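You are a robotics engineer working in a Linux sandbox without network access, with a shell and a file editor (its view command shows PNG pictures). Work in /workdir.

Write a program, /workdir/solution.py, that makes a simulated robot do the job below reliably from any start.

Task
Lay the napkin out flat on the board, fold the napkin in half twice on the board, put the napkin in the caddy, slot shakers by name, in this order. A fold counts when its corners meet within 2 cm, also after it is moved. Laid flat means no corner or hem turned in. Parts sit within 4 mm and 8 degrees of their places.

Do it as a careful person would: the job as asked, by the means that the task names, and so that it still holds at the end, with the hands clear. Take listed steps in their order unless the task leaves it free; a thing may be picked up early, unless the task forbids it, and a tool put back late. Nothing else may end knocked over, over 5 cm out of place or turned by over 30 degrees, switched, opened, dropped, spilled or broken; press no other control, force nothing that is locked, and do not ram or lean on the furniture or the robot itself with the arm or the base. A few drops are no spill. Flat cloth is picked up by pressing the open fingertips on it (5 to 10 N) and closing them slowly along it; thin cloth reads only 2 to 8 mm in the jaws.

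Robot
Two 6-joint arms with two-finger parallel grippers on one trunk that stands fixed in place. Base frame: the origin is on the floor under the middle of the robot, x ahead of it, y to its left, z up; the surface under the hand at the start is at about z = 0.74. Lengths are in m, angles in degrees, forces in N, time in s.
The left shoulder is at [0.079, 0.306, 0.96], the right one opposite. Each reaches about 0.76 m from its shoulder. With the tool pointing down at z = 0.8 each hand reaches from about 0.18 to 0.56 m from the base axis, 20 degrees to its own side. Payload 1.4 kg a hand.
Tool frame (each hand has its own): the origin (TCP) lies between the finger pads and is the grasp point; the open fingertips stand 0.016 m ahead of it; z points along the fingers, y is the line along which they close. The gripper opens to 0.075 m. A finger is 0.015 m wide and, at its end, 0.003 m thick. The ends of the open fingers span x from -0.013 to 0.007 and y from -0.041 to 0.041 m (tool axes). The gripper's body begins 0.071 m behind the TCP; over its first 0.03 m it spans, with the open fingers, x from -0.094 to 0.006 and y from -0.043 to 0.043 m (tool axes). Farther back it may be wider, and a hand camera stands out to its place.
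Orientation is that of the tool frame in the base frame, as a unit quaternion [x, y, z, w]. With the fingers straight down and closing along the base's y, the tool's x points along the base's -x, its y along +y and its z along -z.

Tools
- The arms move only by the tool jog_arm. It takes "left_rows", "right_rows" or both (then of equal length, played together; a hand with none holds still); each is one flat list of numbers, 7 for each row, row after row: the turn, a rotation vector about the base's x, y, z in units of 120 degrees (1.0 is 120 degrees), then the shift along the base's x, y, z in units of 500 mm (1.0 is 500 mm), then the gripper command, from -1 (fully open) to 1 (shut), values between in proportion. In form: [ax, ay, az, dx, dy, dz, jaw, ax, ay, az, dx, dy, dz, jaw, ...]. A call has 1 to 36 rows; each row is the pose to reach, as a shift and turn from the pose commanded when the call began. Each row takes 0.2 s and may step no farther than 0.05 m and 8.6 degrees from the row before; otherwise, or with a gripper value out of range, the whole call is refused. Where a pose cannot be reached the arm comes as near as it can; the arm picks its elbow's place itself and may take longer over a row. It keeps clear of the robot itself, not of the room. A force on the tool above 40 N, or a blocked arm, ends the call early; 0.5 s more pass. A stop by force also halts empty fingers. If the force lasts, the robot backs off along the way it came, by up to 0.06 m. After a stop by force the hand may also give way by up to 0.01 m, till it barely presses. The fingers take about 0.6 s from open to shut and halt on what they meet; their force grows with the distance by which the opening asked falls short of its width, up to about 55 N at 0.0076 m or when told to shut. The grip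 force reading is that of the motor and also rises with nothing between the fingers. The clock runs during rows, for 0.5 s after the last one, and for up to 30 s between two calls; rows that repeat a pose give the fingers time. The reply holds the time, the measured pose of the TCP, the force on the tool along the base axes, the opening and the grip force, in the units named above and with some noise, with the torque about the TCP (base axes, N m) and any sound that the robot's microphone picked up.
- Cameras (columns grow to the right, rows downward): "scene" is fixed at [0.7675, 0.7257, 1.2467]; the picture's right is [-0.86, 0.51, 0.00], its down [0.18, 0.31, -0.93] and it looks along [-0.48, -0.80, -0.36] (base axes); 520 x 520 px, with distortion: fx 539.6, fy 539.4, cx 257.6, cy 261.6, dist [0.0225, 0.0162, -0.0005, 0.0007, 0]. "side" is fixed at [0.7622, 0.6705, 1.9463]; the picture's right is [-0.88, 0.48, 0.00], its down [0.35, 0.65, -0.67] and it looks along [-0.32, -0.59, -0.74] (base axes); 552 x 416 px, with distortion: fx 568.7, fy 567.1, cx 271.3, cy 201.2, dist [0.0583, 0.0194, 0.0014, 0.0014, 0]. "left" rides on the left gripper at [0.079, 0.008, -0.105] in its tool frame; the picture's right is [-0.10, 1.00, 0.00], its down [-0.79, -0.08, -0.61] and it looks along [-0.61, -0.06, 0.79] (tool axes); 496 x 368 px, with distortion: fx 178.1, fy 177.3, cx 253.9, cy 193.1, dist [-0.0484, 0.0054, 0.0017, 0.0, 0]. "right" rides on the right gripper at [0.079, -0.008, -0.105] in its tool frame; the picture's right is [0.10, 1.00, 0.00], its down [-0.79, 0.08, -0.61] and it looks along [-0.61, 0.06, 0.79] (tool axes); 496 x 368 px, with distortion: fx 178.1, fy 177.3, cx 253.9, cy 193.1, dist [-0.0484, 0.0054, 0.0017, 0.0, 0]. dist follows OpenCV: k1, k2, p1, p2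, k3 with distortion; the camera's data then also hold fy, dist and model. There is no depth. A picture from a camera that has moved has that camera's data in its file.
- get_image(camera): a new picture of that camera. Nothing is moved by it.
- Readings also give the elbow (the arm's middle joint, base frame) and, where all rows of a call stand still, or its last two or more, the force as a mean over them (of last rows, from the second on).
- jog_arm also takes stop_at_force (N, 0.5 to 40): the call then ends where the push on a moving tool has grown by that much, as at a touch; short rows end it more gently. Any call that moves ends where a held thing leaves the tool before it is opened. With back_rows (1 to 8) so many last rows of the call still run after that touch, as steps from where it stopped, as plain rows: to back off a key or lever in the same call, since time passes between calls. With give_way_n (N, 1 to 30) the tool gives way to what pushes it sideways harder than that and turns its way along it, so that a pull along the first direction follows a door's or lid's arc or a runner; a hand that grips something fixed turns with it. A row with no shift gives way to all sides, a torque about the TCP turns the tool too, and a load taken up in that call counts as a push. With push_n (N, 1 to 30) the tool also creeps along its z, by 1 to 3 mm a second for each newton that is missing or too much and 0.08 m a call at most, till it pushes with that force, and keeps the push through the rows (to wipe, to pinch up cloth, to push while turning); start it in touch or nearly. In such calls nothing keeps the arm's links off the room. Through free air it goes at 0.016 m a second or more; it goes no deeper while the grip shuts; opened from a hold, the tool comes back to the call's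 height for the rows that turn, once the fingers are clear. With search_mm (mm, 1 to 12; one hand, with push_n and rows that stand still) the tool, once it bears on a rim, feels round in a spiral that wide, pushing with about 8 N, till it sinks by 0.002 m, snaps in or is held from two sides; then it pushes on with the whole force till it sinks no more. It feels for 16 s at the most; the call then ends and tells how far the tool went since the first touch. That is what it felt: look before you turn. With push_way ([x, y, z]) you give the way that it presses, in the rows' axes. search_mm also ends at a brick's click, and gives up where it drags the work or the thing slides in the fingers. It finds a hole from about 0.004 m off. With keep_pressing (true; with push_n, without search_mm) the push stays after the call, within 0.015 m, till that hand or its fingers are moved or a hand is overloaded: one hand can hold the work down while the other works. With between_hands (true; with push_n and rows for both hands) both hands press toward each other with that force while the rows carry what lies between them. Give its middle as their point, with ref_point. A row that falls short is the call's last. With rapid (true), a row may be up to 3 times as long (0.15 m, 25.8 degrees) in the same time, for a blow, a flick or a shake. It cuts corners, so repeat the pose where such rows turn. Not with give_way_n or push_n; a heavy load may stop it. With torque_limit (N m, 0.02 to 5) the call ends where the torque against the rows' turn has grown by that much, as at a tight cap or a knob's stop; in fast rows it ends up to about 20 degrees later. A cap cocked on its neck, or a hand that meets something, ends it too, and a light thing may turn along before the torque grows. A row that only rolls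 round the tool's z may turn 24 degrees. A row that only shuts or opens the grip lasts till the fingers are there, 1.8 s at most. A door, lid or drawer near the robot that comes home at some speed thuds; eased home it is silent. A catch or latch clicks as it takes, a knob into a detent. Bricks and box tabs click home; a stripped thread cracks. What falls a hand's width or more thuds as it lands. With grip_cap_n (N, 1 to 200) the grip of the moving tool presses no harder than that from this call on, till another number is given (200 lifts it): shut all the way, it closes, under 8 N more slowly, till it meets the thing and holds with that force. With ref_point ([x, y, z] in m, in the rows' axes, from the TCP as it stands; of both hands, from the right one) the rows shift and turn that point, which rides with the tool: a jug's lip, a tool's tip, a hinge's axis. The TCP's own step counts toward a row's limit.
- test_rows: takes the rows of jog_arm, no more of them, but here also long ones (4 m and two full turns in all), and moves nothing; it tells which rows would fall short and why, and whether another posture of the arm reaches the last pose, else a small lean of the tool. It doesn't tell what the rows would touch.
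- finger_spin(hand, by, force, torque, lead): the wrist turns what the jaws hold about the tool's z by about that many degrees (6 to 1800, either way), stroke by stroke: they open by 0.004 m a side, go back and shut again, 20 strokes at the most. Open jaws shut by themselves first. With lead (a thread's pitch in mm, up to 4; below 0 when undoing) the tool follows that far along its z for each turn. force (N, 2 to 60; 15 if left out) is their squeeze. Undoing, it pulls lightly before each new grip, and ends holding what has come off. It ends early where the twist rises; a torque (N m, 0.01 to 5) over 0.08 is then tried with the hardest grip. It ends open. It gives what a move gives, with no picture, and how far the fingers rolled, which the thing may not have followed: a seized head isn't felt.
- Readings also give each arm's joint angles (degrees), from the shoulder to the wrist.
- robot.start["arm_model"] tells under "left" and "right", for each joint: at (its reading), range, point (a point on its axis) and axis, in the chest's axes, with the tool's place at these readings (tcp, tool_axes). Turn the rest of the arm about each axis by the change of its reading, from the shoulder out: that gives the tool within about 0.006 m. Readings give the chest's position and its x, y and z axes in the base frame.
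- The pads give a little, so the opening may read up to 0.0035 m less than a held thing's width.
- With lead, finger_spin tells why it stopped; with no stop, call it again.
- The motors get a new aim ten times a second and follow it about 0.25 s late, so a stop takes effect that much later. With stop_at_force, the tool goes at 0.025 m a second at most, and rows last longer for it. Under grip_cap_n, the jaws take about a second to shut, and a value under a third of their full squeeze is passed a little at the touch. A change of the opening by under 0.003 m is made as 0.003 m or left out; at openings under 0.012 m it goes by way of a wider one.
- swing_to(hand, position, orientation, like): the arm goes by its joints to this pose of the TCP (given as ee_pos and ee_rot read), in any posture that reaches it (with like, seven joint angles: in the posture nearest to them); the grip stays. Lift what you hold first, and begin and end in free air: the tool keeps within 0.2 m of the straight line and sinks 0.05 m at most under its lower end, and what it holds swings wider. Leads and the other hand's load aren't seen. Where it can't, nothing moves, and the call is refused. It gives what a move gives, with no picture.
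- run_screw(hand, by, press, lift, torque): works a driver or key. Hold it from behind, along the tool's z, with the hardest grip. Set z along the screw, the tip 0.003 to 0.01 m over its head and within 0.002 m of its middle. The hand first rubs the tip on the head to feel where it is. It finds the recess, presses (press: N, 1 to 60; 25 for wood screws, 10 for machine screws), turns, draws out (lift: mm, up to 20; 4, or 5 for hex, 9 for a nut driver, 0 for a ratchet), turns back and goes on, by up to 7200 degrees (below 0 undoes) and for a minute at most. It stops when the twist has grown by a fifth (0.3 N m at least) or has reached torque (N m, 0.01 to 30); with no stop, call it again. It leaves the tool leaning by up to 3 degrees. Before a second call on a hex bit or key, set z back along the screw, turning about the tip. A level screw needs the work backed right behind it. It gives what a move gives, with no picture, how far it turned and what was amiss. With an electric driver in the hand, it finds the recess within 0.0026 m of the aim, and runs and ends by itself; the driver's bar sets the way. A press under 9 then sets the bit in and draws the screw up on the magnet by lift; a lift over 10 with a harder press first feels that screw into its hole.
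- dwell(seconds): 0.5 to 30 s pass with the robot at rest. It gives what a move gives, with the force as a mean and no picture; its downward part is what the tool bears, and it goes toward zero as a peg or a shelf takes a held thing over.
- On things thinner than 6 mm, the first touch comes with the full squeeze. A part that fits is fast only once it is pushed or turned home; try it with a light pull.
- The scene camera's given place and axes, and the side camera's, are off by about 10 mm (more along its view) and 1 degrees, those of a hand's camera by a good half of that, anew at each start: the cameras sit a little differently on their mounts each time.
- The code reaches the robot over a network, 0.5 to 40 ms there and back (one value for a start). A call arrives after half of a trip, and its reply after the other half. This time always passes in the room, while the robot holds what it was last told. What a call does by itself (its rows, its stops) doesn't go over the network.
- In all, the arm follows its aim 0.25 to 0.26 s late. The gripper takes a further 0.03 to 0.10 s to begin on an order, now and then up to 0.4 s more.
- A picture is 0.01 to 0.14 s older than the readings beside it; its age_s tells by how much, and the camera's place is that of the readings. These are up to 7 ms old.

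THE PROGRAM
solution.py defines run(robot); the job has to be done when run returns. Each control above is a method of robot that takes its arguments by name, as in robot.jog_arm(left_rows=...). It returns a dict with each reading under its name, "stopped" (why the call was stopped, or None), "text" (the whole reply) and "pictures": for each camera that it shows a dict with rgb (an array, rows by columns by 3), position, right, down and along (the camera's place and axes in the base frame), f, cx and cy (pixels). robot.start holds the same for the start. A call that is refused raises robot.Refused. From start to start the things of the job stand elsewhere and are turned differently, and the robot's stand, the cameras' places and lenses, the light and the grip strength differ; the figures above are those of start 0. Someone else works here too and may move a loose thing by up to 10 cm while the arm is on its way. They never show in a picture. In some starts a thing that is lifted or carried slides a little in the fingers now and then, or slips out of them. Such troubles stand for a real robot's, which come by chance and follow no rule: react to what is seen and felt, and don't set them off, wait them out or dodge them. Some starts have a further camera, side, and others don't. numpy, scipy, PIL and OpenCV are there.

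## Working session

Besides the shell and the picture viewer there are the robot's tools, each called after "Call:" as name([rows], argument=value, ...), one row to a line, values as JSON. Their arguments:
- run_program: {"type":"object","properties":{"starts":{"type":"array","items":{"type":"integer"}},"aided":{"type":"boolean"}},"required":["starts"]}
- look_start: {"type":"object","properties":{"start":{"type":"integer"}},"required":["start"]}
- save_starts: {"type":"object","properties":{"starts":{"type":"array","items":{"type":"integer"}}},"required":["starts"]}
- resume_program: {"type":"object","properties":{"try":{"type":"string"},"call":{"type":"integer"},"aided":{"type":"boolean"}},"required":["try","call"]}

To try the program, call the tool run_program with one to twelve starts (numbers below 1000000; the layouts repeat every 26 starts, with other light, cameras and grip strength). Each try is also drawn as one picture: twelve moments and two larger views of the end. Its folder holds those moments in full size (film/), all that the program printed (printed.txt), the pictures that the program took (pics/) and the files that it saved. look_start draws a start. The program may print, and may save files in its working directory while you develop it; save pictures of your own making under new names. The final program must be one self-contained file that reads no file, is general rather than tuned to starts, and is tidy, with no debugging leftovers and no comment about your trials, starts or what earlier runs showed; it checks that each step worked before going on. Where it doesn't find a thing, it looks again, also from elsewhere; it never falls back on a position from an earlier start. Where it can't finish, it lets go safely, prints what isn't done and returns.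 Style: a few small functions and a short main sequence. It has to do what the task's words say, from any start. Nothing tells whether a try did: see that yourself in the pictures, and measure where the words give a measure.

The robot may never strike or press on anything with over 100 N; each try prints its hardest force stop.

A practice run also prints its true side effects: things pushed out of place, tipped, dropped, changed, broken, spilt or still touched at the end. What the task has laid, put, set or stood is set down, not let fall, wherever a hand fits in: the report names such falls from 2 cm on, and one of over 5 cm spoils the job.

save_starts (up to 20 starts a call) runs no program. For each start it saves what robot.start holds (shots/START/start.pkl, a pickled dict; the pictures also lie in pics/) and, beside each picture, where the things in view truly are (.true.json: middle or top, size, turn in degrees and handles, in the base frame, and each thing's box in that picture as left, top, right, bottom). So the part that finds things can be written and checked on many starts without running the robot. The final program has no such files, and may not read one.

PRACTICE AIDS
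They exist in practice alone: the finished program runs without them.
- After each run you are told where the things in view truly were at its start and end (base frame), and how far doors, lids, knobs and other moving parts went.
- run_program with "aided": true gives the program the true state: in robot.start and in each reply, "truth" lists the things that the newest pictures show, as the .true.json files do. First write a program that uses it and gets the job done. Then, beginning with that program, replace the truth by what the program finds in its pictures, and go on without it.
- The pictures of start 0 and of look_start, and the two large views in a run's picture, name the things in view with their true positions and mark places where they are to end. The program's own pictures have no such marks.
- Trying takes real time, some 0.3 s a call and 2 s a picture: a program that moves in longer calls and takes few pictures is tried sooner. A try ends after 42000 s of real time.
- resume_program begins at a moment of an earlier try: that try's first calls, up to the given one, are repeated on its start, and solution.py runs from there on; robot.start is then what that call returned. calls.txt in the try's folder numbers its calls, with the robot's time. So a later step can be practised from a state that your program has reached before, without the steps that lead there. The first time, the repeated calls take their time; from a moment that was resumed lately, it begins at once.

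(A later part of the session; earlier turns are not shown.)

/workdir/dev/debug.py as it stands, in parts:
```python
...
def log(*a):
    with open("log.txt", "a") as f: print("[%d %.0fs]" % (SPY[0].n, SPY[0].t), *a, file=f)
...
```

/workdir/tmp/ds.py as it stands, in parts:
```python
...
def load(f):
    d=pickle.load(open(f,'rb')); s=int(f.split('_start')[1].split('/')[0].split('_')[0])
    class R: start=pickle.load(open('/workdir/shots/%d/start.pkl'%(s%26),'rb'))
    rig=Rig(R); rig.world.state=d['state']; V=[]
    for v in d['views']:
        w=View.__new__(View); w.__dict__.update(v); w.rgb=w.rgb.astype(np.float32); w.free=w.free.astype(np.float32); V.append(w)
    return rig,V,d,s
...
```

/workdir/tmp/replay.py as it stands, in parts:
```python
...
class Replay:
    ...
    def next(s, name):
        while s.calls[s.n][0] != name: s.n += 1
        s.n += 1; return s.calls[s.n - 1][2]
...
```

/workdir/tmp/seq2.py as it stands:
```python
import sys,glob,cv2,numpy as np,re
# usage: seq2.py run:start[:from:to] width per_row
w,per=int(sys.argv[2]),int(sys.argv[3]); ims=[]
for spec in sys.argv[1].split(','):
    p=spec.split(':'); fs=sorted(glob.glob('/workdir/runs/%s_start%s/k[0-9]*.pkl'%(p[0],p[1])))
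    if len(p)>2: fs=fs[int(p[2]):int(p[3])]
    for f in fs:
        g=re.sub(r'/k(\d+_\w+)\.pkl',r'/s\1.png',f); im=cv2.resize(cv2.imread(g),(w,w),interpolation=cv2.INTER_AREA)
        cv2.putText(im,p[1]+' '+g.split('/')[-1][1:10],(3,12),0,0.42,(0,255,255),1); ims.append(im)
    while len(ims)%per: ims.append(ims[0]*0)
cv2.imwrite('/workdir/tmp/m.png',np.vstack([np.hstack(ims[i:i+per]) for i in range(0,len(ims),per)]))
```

View /workdir/tmp/m.png

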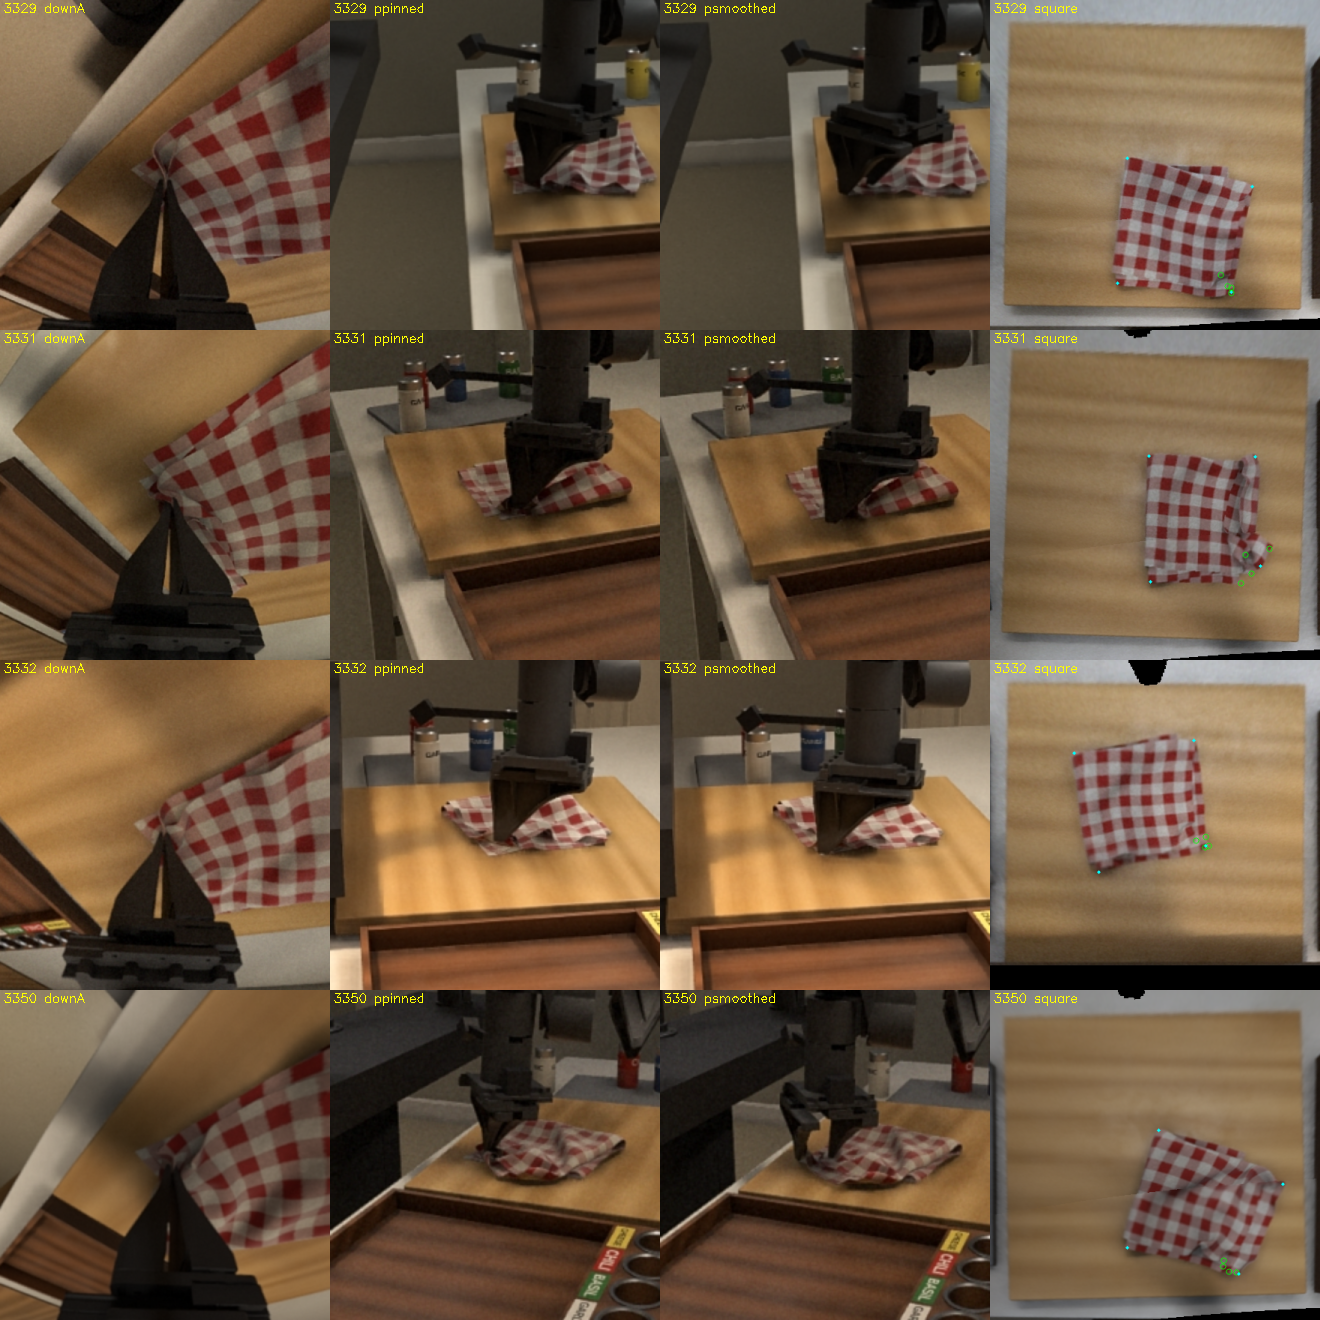

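```bash
cd /workdir; for s in 3334 3333 3341 3331; do echo == $s; grep -E "^\[.*(#|=strip|=square|pick|peek [TF]|span|astray|moved|lower|yaws|no room)" runs/124_start$s/log.txt | sed -n '1,/=square/p' | sed -E 's/, /,/g; s/^\[[0-9]+ //; s/ pairs.*//' | cut -c1-150; done > tmp/o.txt; sed -n '1,52p' tmp/o.txt; python3 tmp/seq2.py 124:3334 200 8 | tail -1; ls runs/124_start3334/s[0-9]*.png | wc -l
```

```text
== 3334
178s] pick True [('l','t9',[-4,3],0.0018),('r','t0',[-2,2],0.0017)]
188s] astray [21,20,0]
194s] #placed [[-137,-164,1],[-74,135,1],[-44,117,1],[-128,-149,28]] tips [[-73,132,18],[-125,-146,12]] [0.0017,0.0017]
196s] #pinned [[-137,-164,1],[-74,135,1],[-44,117,0],[-128,-149,28]] tips [[-72,131,17],[-126,-146,12]] [0.0017,0.0017]
199s] #smoothed [[-139,-165,1],[-75,135,1],[-41,112,0],[-128,-149,28]] tips [[-81,141,17],[-126,-146,12]] [0.0389,0.0017]
199s] moved [-2,-163,0]
200s] #straight [[-140,-166,1],[-75,135,1],[-41,112,1],[-129,-155,28]] tips [[-81,141,17],[-127,-154,12]] [0.039,0.0017]
211s] =strip [[-138,-164,1],[-81,138,1],[-50,121,1],[-132,-153,9]]
232s] pick True [('r','t4',[-4,4],0.0022)]
232s] #heldA [[-138,-159,1],[-83,123,9],[-52,124,1],[-133,-145,10]] tips [[-252,654,207],[-75,129,5]] [0.0389,0.0022]
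233s] peek True False -16 [[-8,-6,3],[13,-4,-41]] 0.0022
257s] pick False [('l','t30',[7,9],0.0)]
281s] pick True [('l','t30',[8,11],0.0019)]
281s] #heldE [[-139,-149,1],[-72,121,14],[-19,106,2],[-133,-135,10]] tips [[28,142,20],[-65,130,17]] [0.0019,0.0022]
281s] span [91,23,20] pull [-50,90,0]
281s] no room at 32
287s] #top2 [[-180,6,1],[-104,175,122],[31,135,16],[-175,21,10]] tips [[-5,189,91],[-100,168,121]] [0.002,0.0022]
287s] end yaws [18.  6.]
292s] #mid [[-170,-19,1],[-175,63,68],[-6,100,5],[-169,-3,11]] tips [[-66,92,69],[-167,61,68]] [0.0019,0.0022]
292s] lower [-179,7,0] [7,-22,0]
294s] #low [[-173,-24,1],[-155,2,23],[21,39,11],[-169,-8,12]] tips [[-43,22,27],[-148,-2,22]] [0.0019,0.0022]
299s] lower [-172,-16,0] [10,28,0]
299s] #freeE [[-165,-34,1],[-165,0,19],[35,27,9],[-158,-19,11]] tips [[-4,134,121],[-158,-3,18]] [0.0299,0.0022]
302s] #downA [[-165,-33,1],[-152,37,20],[34,25,10],[-159,-20,10]] tips [[-3,135,121],[-147,31,16]] [0.0299,0.0022]
304s] #pinned [[-165,-33,1],[-151,38,12],[34,26,10],[-159,-20,10]] tips [[-4,135,121],[-145,33,7]] [0.0299,0.0022]
306s] #smoothed [[-164,-27,1],[-148,46,11],[35,22,10],[-159,-14,7]] tips [[-4,135,121],[-150,25,5]] [0.0299,0.0391]
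315s] =square [[-165,-27,1],[-167,24,8],[35,22,10],[-158,-14,10]]
== 3333
191s] pick False [('l','t9',[-6,-1],0.0016),('r','t21',[-12,-7],0.0)]
272s] pick True [('l','t9',[-4,1],0.0016),('r','t15',[0,-3],0.0018)]
283s] astray [3,5,0]
290s] #placed [[-34,-177,1],[-36,142,1],[-13,127,21],[-31,-164,3]] tips [[-13,130,12],[-16,-162,14]] [0.0016,0.0018]
292s] #pinned [[-34,-177,1],[-34,143,1],[-12,128,15],[-31,-164,3]] tips [[-13,131,5],[-17,-161,13]] [0.0016,0.0018]
294s] #smoothed [[-35,-178,1],[-28,141,1],[-17,137,14],[-31,-164,3]] tips [[-20,141,5],[-17,-162,13]] [0.0388,0.0018]
294s] moved [-8,-163,0]
296s] #straight [[-39,-178,1],[-28,141,1],[-17,136,15],[-35,-165,1]] tips [[-20,141,5],[-18,-166,9]] [0.0388,0.0018]
307s] =strip [[-38,-180,1],[-29,140,1],[-32,138,9],[-30,-152,10]]
322s] pick True [('l','t3',[-4,0],0.0018)]
322s] #heldA [[-18,-159,12],[-29,139,1],[-32,136,10],[-28,-150,13]] tips [[-18,-157,8],[-83,-854,207]] [0.0018,0.0448]
324s] peek True True -19 [[0,-1,5],[-10,7,5]] 0.0016
339s] pick True [('r','t33',[-2,-27],0.002)]
339s] #heldE [[-18,-153,17],[-17,127,1],[-19,121,10],[-25,-145,10]] tips [[-13,-156,14],[91,-175,11]] [0.0016,0.002]
339s] span [104,-18,11] pull [-30,-110,0]
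345s] #top2 [[-43,-209,125],[-4,-29,1],[-6,-35,9],[28,-188,35]] tips [[-37,-210,122],[91,-236,128]] [0.0014,0.002]
345s] end yaws [ 1. -4.]
351s] #mid [[11,-81,66],[-10,-44,1],[-11,-51,9],[86,-122,2]] tips [[16,-82,62],[145,-92,64]] [0.0012,0.002]
351s] lower [-2,-33,0] [-6,-12,0]
354s] #low [[6,-56,26],[-10,-44,1],[-11,-52,11],[87,-121,2]] tips [[9,-58,22],[138,-65,19]] [0.0014,0.002]
359s] lower [-8,-45,0] [0,-1,0]
359s] #freeE [[5,-56,26],[-11,-45,1],[-11,-53,11],[87,-120,2]] tips [[9,-58,21],[177,-173,135]] [0.0012,0.03]
362s] #downA [[9,-64,20],[-12,-46,1],[-14,-53,3],[87,-120,2]] tips [[9,-63,15],[178,-174,134]] [0.0012,0.03]
42
```

View /workdir/tmp/m.png

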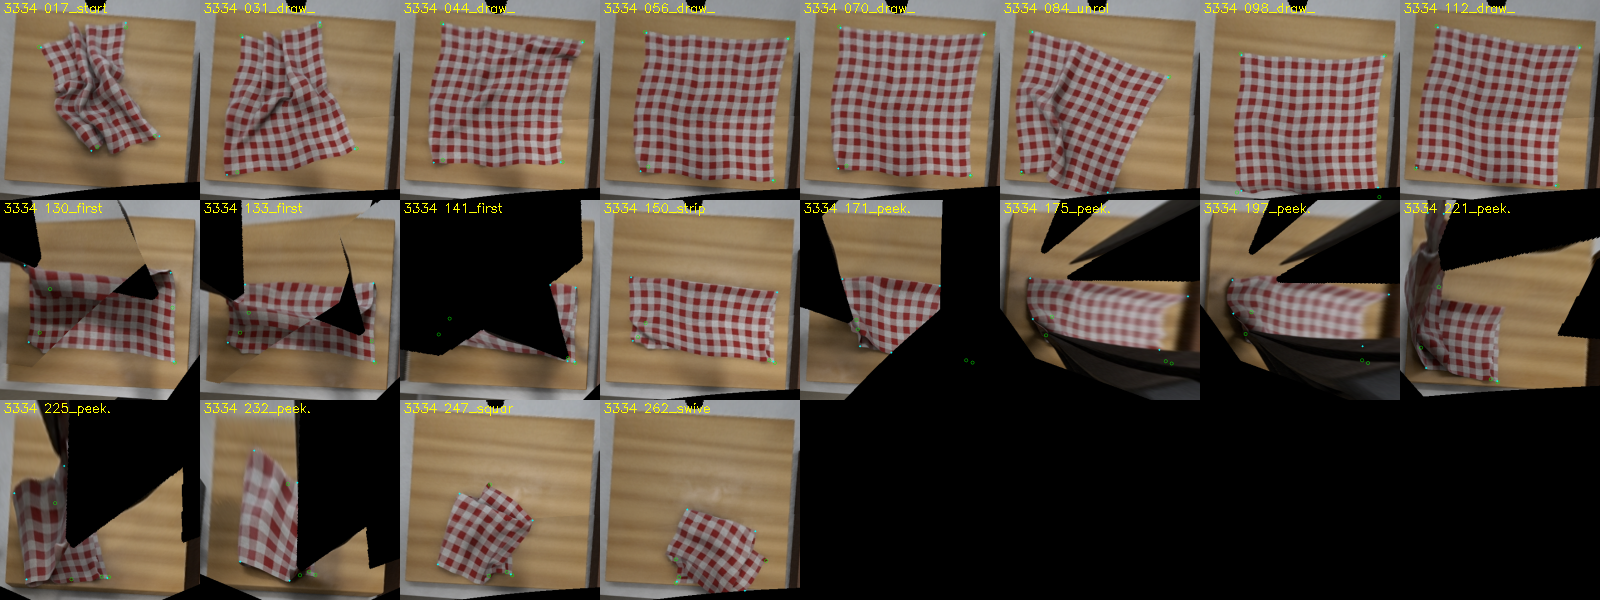

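```bash
cd /workdir; cat > tmp/pk.py <<'E'
import glob,re,sys,numpy as np
rows=[]
for r in range(112,130):
    for d in sorted(glob.glob('/workdir/runs/%03d_*'%r)):
        try: L=open(d+'/log.txt').read().split('\n')
        except: continue
        S=None; n=0
        for i,l in enumerate(L):
            m=re.search(r'=(strip|again) (\[\[.*?\]\])',l)
            if m: S=np.array(eval(m.group(2))); n=0 if m.group(1)=='strip' else n+1
            m=re.search(r'\] peek (True|False) (True|False) (\S+) (\[\[.*\]\]) (\S+)',l)
            if m and S is not None:
                pk=[x for x in L[:i] if '] pick ' in x][-1]; P=eval(re.search(r'(\[\(.*\])',pk).group(1))[0]; side=-1 if P[0]=='r' else 1
                o=[0,3,2,1] if side==-1 else [1,2,3,0]; M=np.array([1,-side,1])
                H=np.array(eval(re.search(r'(\[\[.*?\]\])',[x for x in L[:i] if '#heldA' in x][-1]).group(1)))
                nx=next((x for x in L[i+1:] if re.search(r'=square|=again',x)),None)
                if nx is None: fin=None
                else: C=np.array(eval(re.search(r'(\[\[.*?\]\])',nx).group(1))); fin=((C[o[2]]-C[o[3]])*M).tolist() if 'square' in nx else 'again'
                fe=(S[o[2]]-S[o[3]])*M
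                rows.append((side,int((fe[0]-fe[1])/2**.5),r,d[-4:],n,fe.tolist(),P[2],P[3],m.group(5),m.group(1)[0],m.group(2)[0],m.group(3),((H[o[2]]-H[o[3]])*M).tolist(),fin))
for x in sorted(rows): print(*[str(v).replace(' ','') for v in x])
E
python3 tmp/pk.py | column -t
```

```text
bash: column: command not found
```

```bash
cd /workdir; python3 tmp/pk.py
```

```text
-1 -9 118 3213 4 [-10,3,21] [4,15] 0.0022 0.0022 T F -23 [-8,-8,34] again
-1 -6 118 3213 1 [-9,0,25] [2,16] 0.0026 0.0024 T F -29 [-8,-6,33] again
-1 -4 118 3200 4 [4,10,21] [6,24] 0.0024 0.0024 T F -44 [20,9,27] again
-1 -2 118 3200 1 [-8,-5,4] [1,20] 0.0067 0.0065 T F -40 [-1,-22,9] again
-1 -1 118 3207 1 [-14,-12,1] [-2,14] 0.0021 0.0021 F F -1 [9,-29,5] again
-1 -1 121 3257 1 [-25,-23,2] [-5,5] 0.002 0.002 F F 26 [0,-44,12] again
-1 0 121 3257 0 [-24,-24,0] [-7,3] 0.0016 0.0016 F F 19 [-11,-47,12] again
-1 0 121 3257 2 [-23,-24,0] [-5,6] 0.0018 0.0018 F F 26 [3,-40,2] again
-1 0 124 3331 0 [3,2,0] [-6,3] 0.0022 0.0022 T T -25 [3,3,-1] [8,-32,-8]
-1 1 118 3199 1 [-11,-13,5] [-5,9] 0.0023 0.0023 T T -15 [-18,-11,8] None
-1 1 121 3272 0 [-23,-25,0] [-7,4] 0.0016 0.0016 T T -23 [0,-14,19] None
-1 2 118 3204 0 [-4,-7,3] [-7,2] 0.0019 0.0019 T T -18 [1,1,19] [-22,-15,-8]
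-1 2 118 3207 0 [-7,-10,0] [-4,15] 0.0017 0.0017 T F -47 [-2,-16,1] again
-1 2 119 3150 0 [-4,-8,0] [-5,4] 0.0022 0.0022 T T -18 [-11,-8,9] [-17,2,5]
-1 2 120 3227 0 [-10,-14,1] [-7,5] 0.002 0.002 T T -19 [-11,-9,14] [-24,1,-1]
-1 2 122 3295 3 [1,-2,1] [5,15] 0.0022 0.0022 T T -9 [0,-8,3] again
-1 3 118 3198 0 [-5,-10,0] [-4,0] 0.0022 0.0022 T T -18 [-14,5,8] [-16,-4,6]
-1 3 118 3205 0 [-6,-11,0] [-6,6] 0.0024 0.0024 T T -21 [-5,-13,6] [-26,-7,-2]
-1 3 118 3213 0 [-3,-8,12] [1,12] 0.0022 0.0022 T F -25 [-7,-16,30] again
-1 3 121 3256 0 [-17,-22,5] [-5,3] 0.002 0.002 T T -20 [-15,-12,17] [-18,-71,-12]
-1 3 121 3269 0 [-14,-19,6] [-4,9] 0.002 0.002 T T -18 [-22,-12,21] None
-1 4 118 3214 0 [-1,-7,0] [-7,3] 0.0026 0.0026 T T -22 [-2,-2,2] [-5,-10,5]
-1 4 120 3230 0 [-9,-15,3] [-7,1] 0.002 0.002 T T -26 [-5,-4,20] [-32,1,-6]
-1 4 122 3295 5 [-2,-8,0] [2,16] 0.0027 0.0027 F T -5 [-2,-11,2] again
-1 5 118 3200 2 [6,-2,12] [1,16] 0.0024 0.0024 T F -40 [4,1,16] again
-1 5 118 3215 0 [1,-7,1] [-5,3] 0.0023 0.0023 T T -15 [-11,-10,7] [-16,-6,-1]
-1 5 118 3217 0 [-4,-12,8] [-2,11] 0.0023 0.0023 F T -11 [-12,-14,12] [-20,-15,-6]
-1 5 124 3329 0 [2,-6,1] [-7,4] 0.0024 0.0024 T T -20 [-4,-3,9] [-24,-14,-6]
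-1 6 121 3261 1 [-13,-22,0] [-3,5] 0.0021 0.0021 T T -11 [-16,-5,19] again
-1 7 118 3220 0 [-2,-13,0] [-8,1] 0.0021 0.0021 T T -25 [-7,-8,13] [-21,-13,-4]
-1 7 122 3279 0 [8,-2,1] [-7,-1] 0.0022 0.0022 T T -23 [9,9,11] None
-1 7 122 3283 0 [4,-6,5] [-5,5] 0.0022 0.0022 T T -12 [-4,-4,13] [-11,-10,4]
-1 7 122 3295 1 [9,-2,1] [1,19] 0.0018 0.0018 T T -20 [17,-1,4] again
-1 8 119 3219 0 [4,-8,1] [-5,2] 0.0026 0.0026 F T -10 [-1,-1,-2] [-3,-5,-4]
-1 9 119 3206 0 [-1,-14,13] [-6,3] 0.0023 0.0023 T T -19 [-1,0,6] [-7,-10,-2]
-1 9 122 3298 0 [11,-3,1] [-6,3] 0.0025 0.0025 T T -22 [6,6,-2] [-3,-13,4]
-1 9 124 3332 0 [6,-7,5] [-3,2] 0.0061 0.0061 T T -15 [-1,-1,0] [-9,-12,2]
-1 10 124 3328 0 [-2,-17,0] [-6,0] 0.002 0.002 T T -13 [-10,-11,9] [-24,-17,5]
-1 11 118 3200 0 [1,-15,3] [1,18] 0.0022 0.0022 T F -45 [-5,-6,-3] again
-1 11 120 3243 0 [1,-15,11] [0,15] 0.0021 0.0021 T T -25 [12,-6,17] [-29,2,-14]
-1 12 119 3158 0 [3,-14,1] [-7,3] 0.0022 0.0022 T T -21 [-4,-5,9] [-11,2,-1]
-1 12 124 3335 0 [10,-7,4] [-5,2] 0.0024 0.0024 T T -25 [8,8,6] [-11,-11,-2]
-1 13 121 3253 0 [-19,-38,0] [-8,1] 0.002 0.002 F T 12 [-36,-11,-5] again
-1 13 123 3308 0 [12,-7,1] [-4,3] 0.0022 0.0022 T T -19 [-1,-1,5] again
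-1 14 119 3149 0 [-9,-29,0] [-7,4] 0.0018 0.0018 T T -16 [-5,-5,19] [-17,29,16]
-1 14 120 3231 0 [5,-15,1] [-5,6] 0.0018 0.0018 T T -12 [-6,-9,-1] [-9,-5,11]
-1 14 122 3276 1 [12,-9,4] [-6,-1] 0.0023 0.0023 T T -27 [2,1,14] [-14,-18,-10]
-1 14 122 3289 1 [9,-11,2] [-5,3] 0.0027 0.0027 T T -19 [-2,-3,8] [-9,-17,-10]
-1 14 124 3350 0 [11,-10,1] [-7,3] 0.0021 0.0021 T T -14 [1,2,-1] [-16,-18,7]
-1 15 119 3221 0 [18,-4,1] [-2,1] 0.0019 0.0019 T T -15 [5,4,1] [-1,-3,-4]
-1 15 120 3224 0 [20,-2,1] [-5,0] 0.0018 0.0018 T T -17 [9,8,-1] [5,-4,0]
-1 16 118 3199 0 [-3,-27,1] [-3,9] 0.0023 0.0023 T F -31 [-12,-8,3] again
-1 16 120 3247 0 [10,-13,1] [-4,0] 0.002 0.002 T T -19 [-5,-6,2] [-6,1,-1]
-1 16 123 3317 0 [15,-8,5] [-3,8] 0.0018 0.0018 T T -17 [5,-3,16] [-17,-27,-12]
-1 17 121 3257 3 [-8,-33,0] [-5,7] 0.0026 0.0026 F T -5 [-24,-16,0] again
-1 17 123 3302 0 [13,-12,4] [-5,-1] 0.0022 0.0022 T T -19 [3,1,-3] [-4,-2,-4]
-1 18 123 3303 0 [7,-19,1] [-6,5] 0.0023 0.0023 T T -23 [7,-8,1] [-17,-16,5]
-1 20 122 3287 0 [18,-11,6] [-5,2] 0.0022 0.0022 T T -23 [1,1,-10] [-3,-2,-7]
-1 20 123 3314 0 [-2,-31,1] [-6,3] 0.0015 0.0015 T T -12 [-16,-3,0] [-18,-9,-2]
-1 21 122 3282 0 [12,-19,1] [-8,0] 0.0024 0.0024 T T -23 [-3,-4,10] [-11,-17,-5]
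-1 23 124 3340 1 [8,-25,1] [-6,-2] 0.0025 0.0025 T T -22 [-7,-7,7] [-15,-2,-6]
-1 24 122 3277 2 [33,-1,1] [-5,3] 0.0017 0.0017 T T -22 [20,12,-7] [72,46,-5]
-1 28 124 3341 0 [12,-28,1] [-8,1] 0.0019 0.0019 T T -22 [-4,-13,4] [80,57,-10]
-1 29 123 3306 0 [17,-25,0] [-3,3] 0.0024 0.0024 T T -18 [-2,-2,-13] [3,6,-11]
-1 31 123 3315 1 [31,-13,-3] [-3,0] 0.0031 0.0031 T T -22 [4,3,-10] None
-1 33 124 3334 0 [31,-17,0] [-4,4] 0.0022 0.0022 T F -16 [31,1,-8] [202,-2,2]
-1 39 120 3228 3 [61,5,1] [-2,1] 0.0029 0.0029 T T -13 [42,23,-3] None
-1 41 123 3315 0 [35,-23,0] [-6,2] 0.002 0.002 T T -23 [12,5,-7] again
-1 46 119 3159 1 [57,-9,1] [-1,2] 0.0021 0.0021 T T -22 [26,21,-7] None
-1 56 120 3228 2 [68,-12,4] [-4,-1] 0.0022 0.0022 T F -24 [51,15,-1] again
-1 57 120 3228 1 [68,-13,-2] [-6,1] 0.0022 0.0022 F T -1 [47,16,-16] again
-1 62 120 3228 0 [68,-20,1] [-4,1] 0.0019 0.0019 T F -21 [43,6,-8] again
1 7 118 3207 5 [-5,-16,0] [-6,-2] 0.0021 0.0021 F T -13 [-17,-6,2] [-9,24,9]
1 9 120 3233 0 [0,-14,1] [-4,-6] 0.0019 0.0019 T T -16 [-7,-8,-2] [1,-5,5]
1 9 122 3278 0 [-4,-18,2] [-4,-3] 0.0014 0.0014 F F 29 [8,-35,4] again
1 9 124 3342 0 [7,-7,1] [-4,-1] 0.0016 0.0016 F F 23 [2,-3,3] again
1 11 120 3226 0 [6,-10,1] [-3,-5] 0.0019 0.0019 T T -10 [-8,-9,0] [-15,7,4]
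1 11 123 3304 0 [14,-2,6] [-1,-6] 0.0021 0.0021 T T -12 [-2,-2,1] [5,4,-4]
1 12 118 3200 5 [1,-17,3] [-3,-2] 0.0022 0.0022 F T -12 [-3,-7,9] [-18,-7,-19]
1 12 119 3203 1 [5,-12,1] [-6,-3] 0.0024 0.0024 T T -23 [-4,-3,-5] [-2,4,5]
1 14 124 3342 1 [12,-8,1] [-5,-3] 0.0023 0.0023 T T -21 [1,0,4] [-1,4,-5]
1 15 123 3321 1 [23,1,-2] [-5,-4] 0.0021 0.0021 T T -24 [4,5,-1] [7,-19,-10]
1 17 124 3337 0 [18,-7,9] [-3,-7] 0.0022 0.002 T T -11 [3,3,10] [-2,-16,-10]
1 18 122 3285 0 [17,-9,20] [-4,-5] 0.002 0.002 T T -25 [1,1,4] [9,-3,0]
1 18 123 3311 1 [22,-4,11] [-6,-1] 0.0023 0.002 T T -16 [5,5,4] [-4,-7,-6]
1 18 123 3321 0 [22,-4,1] [-4,-6] 0.0018 0.0018 F F 18 [9,10,1] again
1 25 124 3333 0 [8,-28,9] [-4,0] 0.0018 0.0016 T T -19 [-10,-9,1] [92,66,-11]
1 30 122 3278 2 [12,-31,0] [-4,-4] 0.0014 0.0014 F F 36 [-9,-11,0] again
1 32 122 3278 4 [18,-28,-7] [-2,-4] 0.0021 0.0021 T T -13 [-3,-2,-23] None
```

```bash
cd /workdir; cat > tmp/roll.py <<'E'
import glob,re,sys,pickle,numpy as np
from scipy.spatial.transform import Rotation as Ro
for r in sys.argv[1].split(','):
  for d in sorted(glob.glob('/workdir/runs/%s_*'%r)):
    L=open(d+'/log.txt').read().split('\n'); calls=pickle.load(open(d+'/calls.pkl','rb'))
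    g=lambda t:[(int(l[1:].split()[0]),np.array(eval(re.search(r'(\[\[.*?\]\])',l).group(1))),re.search(r'tips (\[\[.*?\]\])',l)) for l in L if re.search(r'\] [#=]%s '%t,l)]
    if not g('placed') or not g('strip'): continue
    pl=g('placed')[-1]; pi=[x for x in g('pinned') if x[0]>pl[0]][0]; sm=[x for x in g('smoothed') if x[0]>pl[0]][0]; st=g('strip')[-1]
    def info(n):
        c=next(c for c in calls[n-1::-1] if c[0]=='jog_arm')[2]; R=Ro.from_quat(c['left_ee_rot']).as_matrix()
        y=R[:,1]*np.sign(R[:2,1]@[-1,1]); 
        return '%4.1f tq %5.2f F %s'%(np.degrees(np.arcsin(y[2])),R[:,0]@c['left_torque'],np.round(c['left_contact_force']).astype(int))
    n0=[int(l[1:].split()[0]) for l in L if "pick True [('l'" in l and "'r'" in l][-1]
    T=lambda x:np.array(eval(x[2].group(1)))[0]
    print(r,d[-4:],'pick',info(n0)[:4],'placed',info(pl[0])[:4],'pin',info(pi[0]),'sm',info(sm[0]),'| C1',(pi[1]-pl[1])[1,:2],(sm[1]-pi[1])[1,:2],(st[1]-sm[1])[1,:2],'tip',T(pi)-T(pl),T(sm)-T(pi),'z',T(pi)[2])
E
python3 tmp/roll.py 123,124 | sed 's/  */ /g'
```

```text
123 3302 pick 3.3 placed 5.1 pin 5.1 tq 0.07 F [1 0 4] sm 2.7 tq -0.04 F [ 2 -2 5] | C1 [2 0] [ 6 -5] [-4 5] tip [ -1 -1 -17] [-5 5 -1] z -4
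123 3303 pick -1.9 placed 3.1 pin 2.4 tq -0.00 F [0 0 3] sm 0.4 tq 0.14 F [ 1 -2 8] | C1 [0 0] [ 9 -6] [1 1] tip [ 3 -1 -12] [-6 7 0] z 1
123 3304 pick -2.5 placed 2.5 pin 2.1 tq 0.04 F [-1 0 5] sm 0.1 tq 0.13 F [ 2 -3 7] | C1 [0 0] [ 9 -6] [0 1] tip [ 2 -1 -10] [-5 7 0] z 3
123 3306 pick -0.4 placed 4.6 pin 4.1 tq 0.05 F [ 3 -2 5] sm 2.4 tq 0.17 F [ 2 -1 7] | C1 [0 0] [ 5 -6] [0 6] tip [ 1 -1 -9] [-9 8 1] z 1
123 3308 pick 0.8 placed 6.0 pin 5.6 tq 0.05 F [ 2 -2 4] sm 4.3 tq 0.15 F [ 1 -2 7] | C1 [ 0 -1] [ 5 -5] [-2 5] tip [ 1 0 -1] [-7 8 0] z 9
123 3311 pick -0.1 placed 4.9 pin 4.8 tq 0.03 F [0 0 6] sm 3.2 tq 0.07 F [ 2 -2 6] | C1 [0 0] [ 6 -8] [1 2] tip [ 2 0 -8] [-6 8 1] z 4
123 3314 pick 3.6 placed -3.6 pin -4.1 tq 0.11 F [-5 4 4] sm -7.9 tq -0.02 F [ 2 -3 5] | C1 [1 0] [-7 14] [-17 13] tip [ 1 -2 -8] [0 1 4] z 3
123 3315 pick 2.7 placed -8.5 pin -8.7 tq 0.01 F [ 2 -1 5] sm -12.8 tq -0.10 F [ 3 -3 6] | C1 [0 0] [-13 9] [-15 17] tip [ 0 0 -1] [-3 0 4] z 14
123 3317 pick -1.3 placed 4.0 pin 3.4 tq 0.05 F [0 0 5] sm 1.8 tq 0.18 F [ 1 -2 8] | C1 [1 0] [ 8 -7] [-2 2] tip [ 2 -1 -9] [-6 8 0] z 4
123 3321 pick -2.3 placed 3.3 pin 2.9 tq 0.10 F [-2 0 5] sm 1.6 tq 0.15 F [ 1 -1 7] | C1 [ 0 -1] [ 7 -6] [-1 0] tip [ 1 -1 -8] [-7 8 1] z 3
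124 3328 pick 2.6 placed 8.1 pin 7.3 tq -0.00 F [ 2 -4 1] sm 5.8 tq 0.25 F [ 2 -2 7] | C1 [1 0] [ 2 -2] [0 3] tip [ 0 -2 -15] [-8 7 -2] z -2
124 3329 pick -2.5 placed 2.3 pin 2.2 tq 0.02 F [1 0 5] sm 0.4 tq 0.09 F [ 1 -2 6] | C1 [4 2] [ 8 -7] [-1 1] tip [ 1 0 -9] [-6 7 0] z 4
124 3331 pick -0.6 placed 3.5 pin 2.9 tq 0.06 F [-1 0 5] sm 1.1 tq 0.17 F [1 0 8] | C1 [0 0] [11 -4] [-2 1] tip [ 0 -1 -8] [-8 7 0] z 4
124 3332 pick -0.8 placed 4.1 pin 3.4 tq 0.02 F [ 4 -6 4] sm 1.3 tq 0.19 F [ 2 -2 7] | C1 [0 0] [ 7 -9] [-4 7] tip [ 2 -2 -7] [-9 5 0] z 4
124 3333 pick 3.2 placed 7.9 pin 7.8 tq 0.05 F [0 0 5] sm 6.8 tq 0.12 F [ 0 -3 7] | C1 [2 1] [ 6 -2] [-1 -1] tip [ 0 1 -7] [-7 10 0] z 5
124 3334 pick 2.2 placed 3.9 pin 3.7 tq 0.07 F [0 0 5] sm 2.6 tq 0.13 F [ 1 -2 7] | C1 [0 0] [-1 0] [-6 3] tip [ 1 -1 -1] [-9 10 0] z 17
124 3335 pick -3.1 placed 1.8 pin 1.5 tq 0.01 F [-1 0 4] sm 0.3 tq 0.15 F [ 1 -1 8] | C1 [0 0] [ 5 -7] [0 3] tip [ 0 -1 -8] [-7 8 0] z 5
124 3337 pick -0.5 placed 4.1 pin 4.0 tq 0.01 F [ 0 -1 5] sm 2.8 tq 0.14 F [ 1 -2 7] | C1 [1 1] [ 8 -4] [-5 2] tip [ 1 -1 -7] [-8 7 0] z 5
124 3340 pick 4.9 placed 0.8 pin 1.0 tq 0.08 F [ 0 -1 5] sm -3.2 tq -0.04 F [-1 1 6] | C1 [1 0] [-9 11] [-12 13] tip [-1 0 -8] [1 0 2] z 3
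124 3341 pick 1.5 placed -2.2 pin -2.5 tq -0.00 F [ 3 -5 4] sm -5.0 tq -0.09 F [ 2 -4 4] | C1 [2 1] [-13 15] [-8 10] tip [ 0 -2 -8] [-4 4 1] z 1
124 3342 pick -0.8 placed 4.1 pin 3.7 tq 0.04 F [ 1 -1 5] sm 2.2 tq 0.13 F [ 1 -1 8] | C1 [1 1] [ 6 -5] [0 0] tip [ 0 0 -7] [-7 9 0] z 5
124 3350 pick -1.0 placed 3.7 pin 3.4 tq 0.09 F [ 1 -1 4] sm 1.9 tq 0.17 F [ 1 -2 7] | C1 [0 0] [ 5 -7] [-8 9] tip [ 1 -1 -9] [-8 8 0] z 3
```

```bash
cd /workdir; ls; ls parts tmp exp | head -150; wc -l parts/*
```

```text
__pycache__
build.sh
dev
devbuild.sh
exp
last.sh
parts
parts_old111
parts_old115
parts_old117
parts_old119
parts_old120
parts_old121
parts_old122
parts_old123
pics
runs
shots
show.py
solution.py
start0
tmp
exp:
base.py
cloth.py
common.py
e1.py
e10.py
e11.py
e12.py
e13.py
e14.py
e15.py
e16.py
e17.py
e18.py
e19.py
e2.py
e20.py
e21.py
e3.py
e4.py
e5.py
e6.py
e7.py
e8.py
e9.py
f1.py
f2.py
f3.py
f4.py
f5.py
f6.py
f7.py
g1.py
g2.py
g3.py
g4.py
g5.py
h1.py
p1.py
p10.py
p11.py
p12.py
p13.py
p14.py
p15.py
p16.py
p17.py
p18.py
p19.py
p2.py
p3.py
p4.py
p5.py
p6.py
p7.py
p8.py
p9.py
q1.py
q2.py
r1.py
r2.py
r3.py
r4.py
r5.py
r6.py
r7.py
r8.py
r9.py
s1.py
wrap.py

parts:
10_geometry.py
20_view.py
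30_world.py
40_rig.py
50_napkin_sight.py
60_cloth.py
62_folds.py
70_shaker_sight.py
80_shakers.py
90_main.py

tmp:
60_cloth_shake.py
60_cloth_v2.py
60_cloth_v3.py
60_old.py
calls.py
cl.py
coll.pkl
crop.py
ds.py
e1.py
e120.py
e121.py
e124.py
ed.py
ev2.py
ev_sv.py
ev_sv0.py
evn.py
f1.py
f1tab.py
f2.py
f2tab.py
f3.py
fallback.py
fits.pkl
flaps.py
flaw2.py
flaw3.py
flaw4.py
flawrows.pkl
flawset.pkl
flawset.py
gaps.py
gar.py
h10.py
h11.py
h5.py
h6.py
h7.py
h8.py
h9.py
hd.py
hemerr.py
hemv.py
load.py
ly.py
ly2.py
m.png
m1.png
m2.png
m3.png
mk12.py
mk14.py
mk15.py
mk16.py
mk17.py
mk18.py
mk19.py
mk3.py
mk4.py
mk5.py
mkr2.py
mock.py
mont.py
nk.py
notes.py
  146 parts/10_geometry.py
  213 parts/20_view.py
   96 parts/30_world.py
  258 parts/40_rig.py
  136 parts/50_napkin_sight.py
  191 parts/60_cloth.py
  363 parts/62_folds.py
  202 parts/70_shaker_sight.py
  268 parts/80_shakers.py
   27 parts/90_main.py
 1900 total
```

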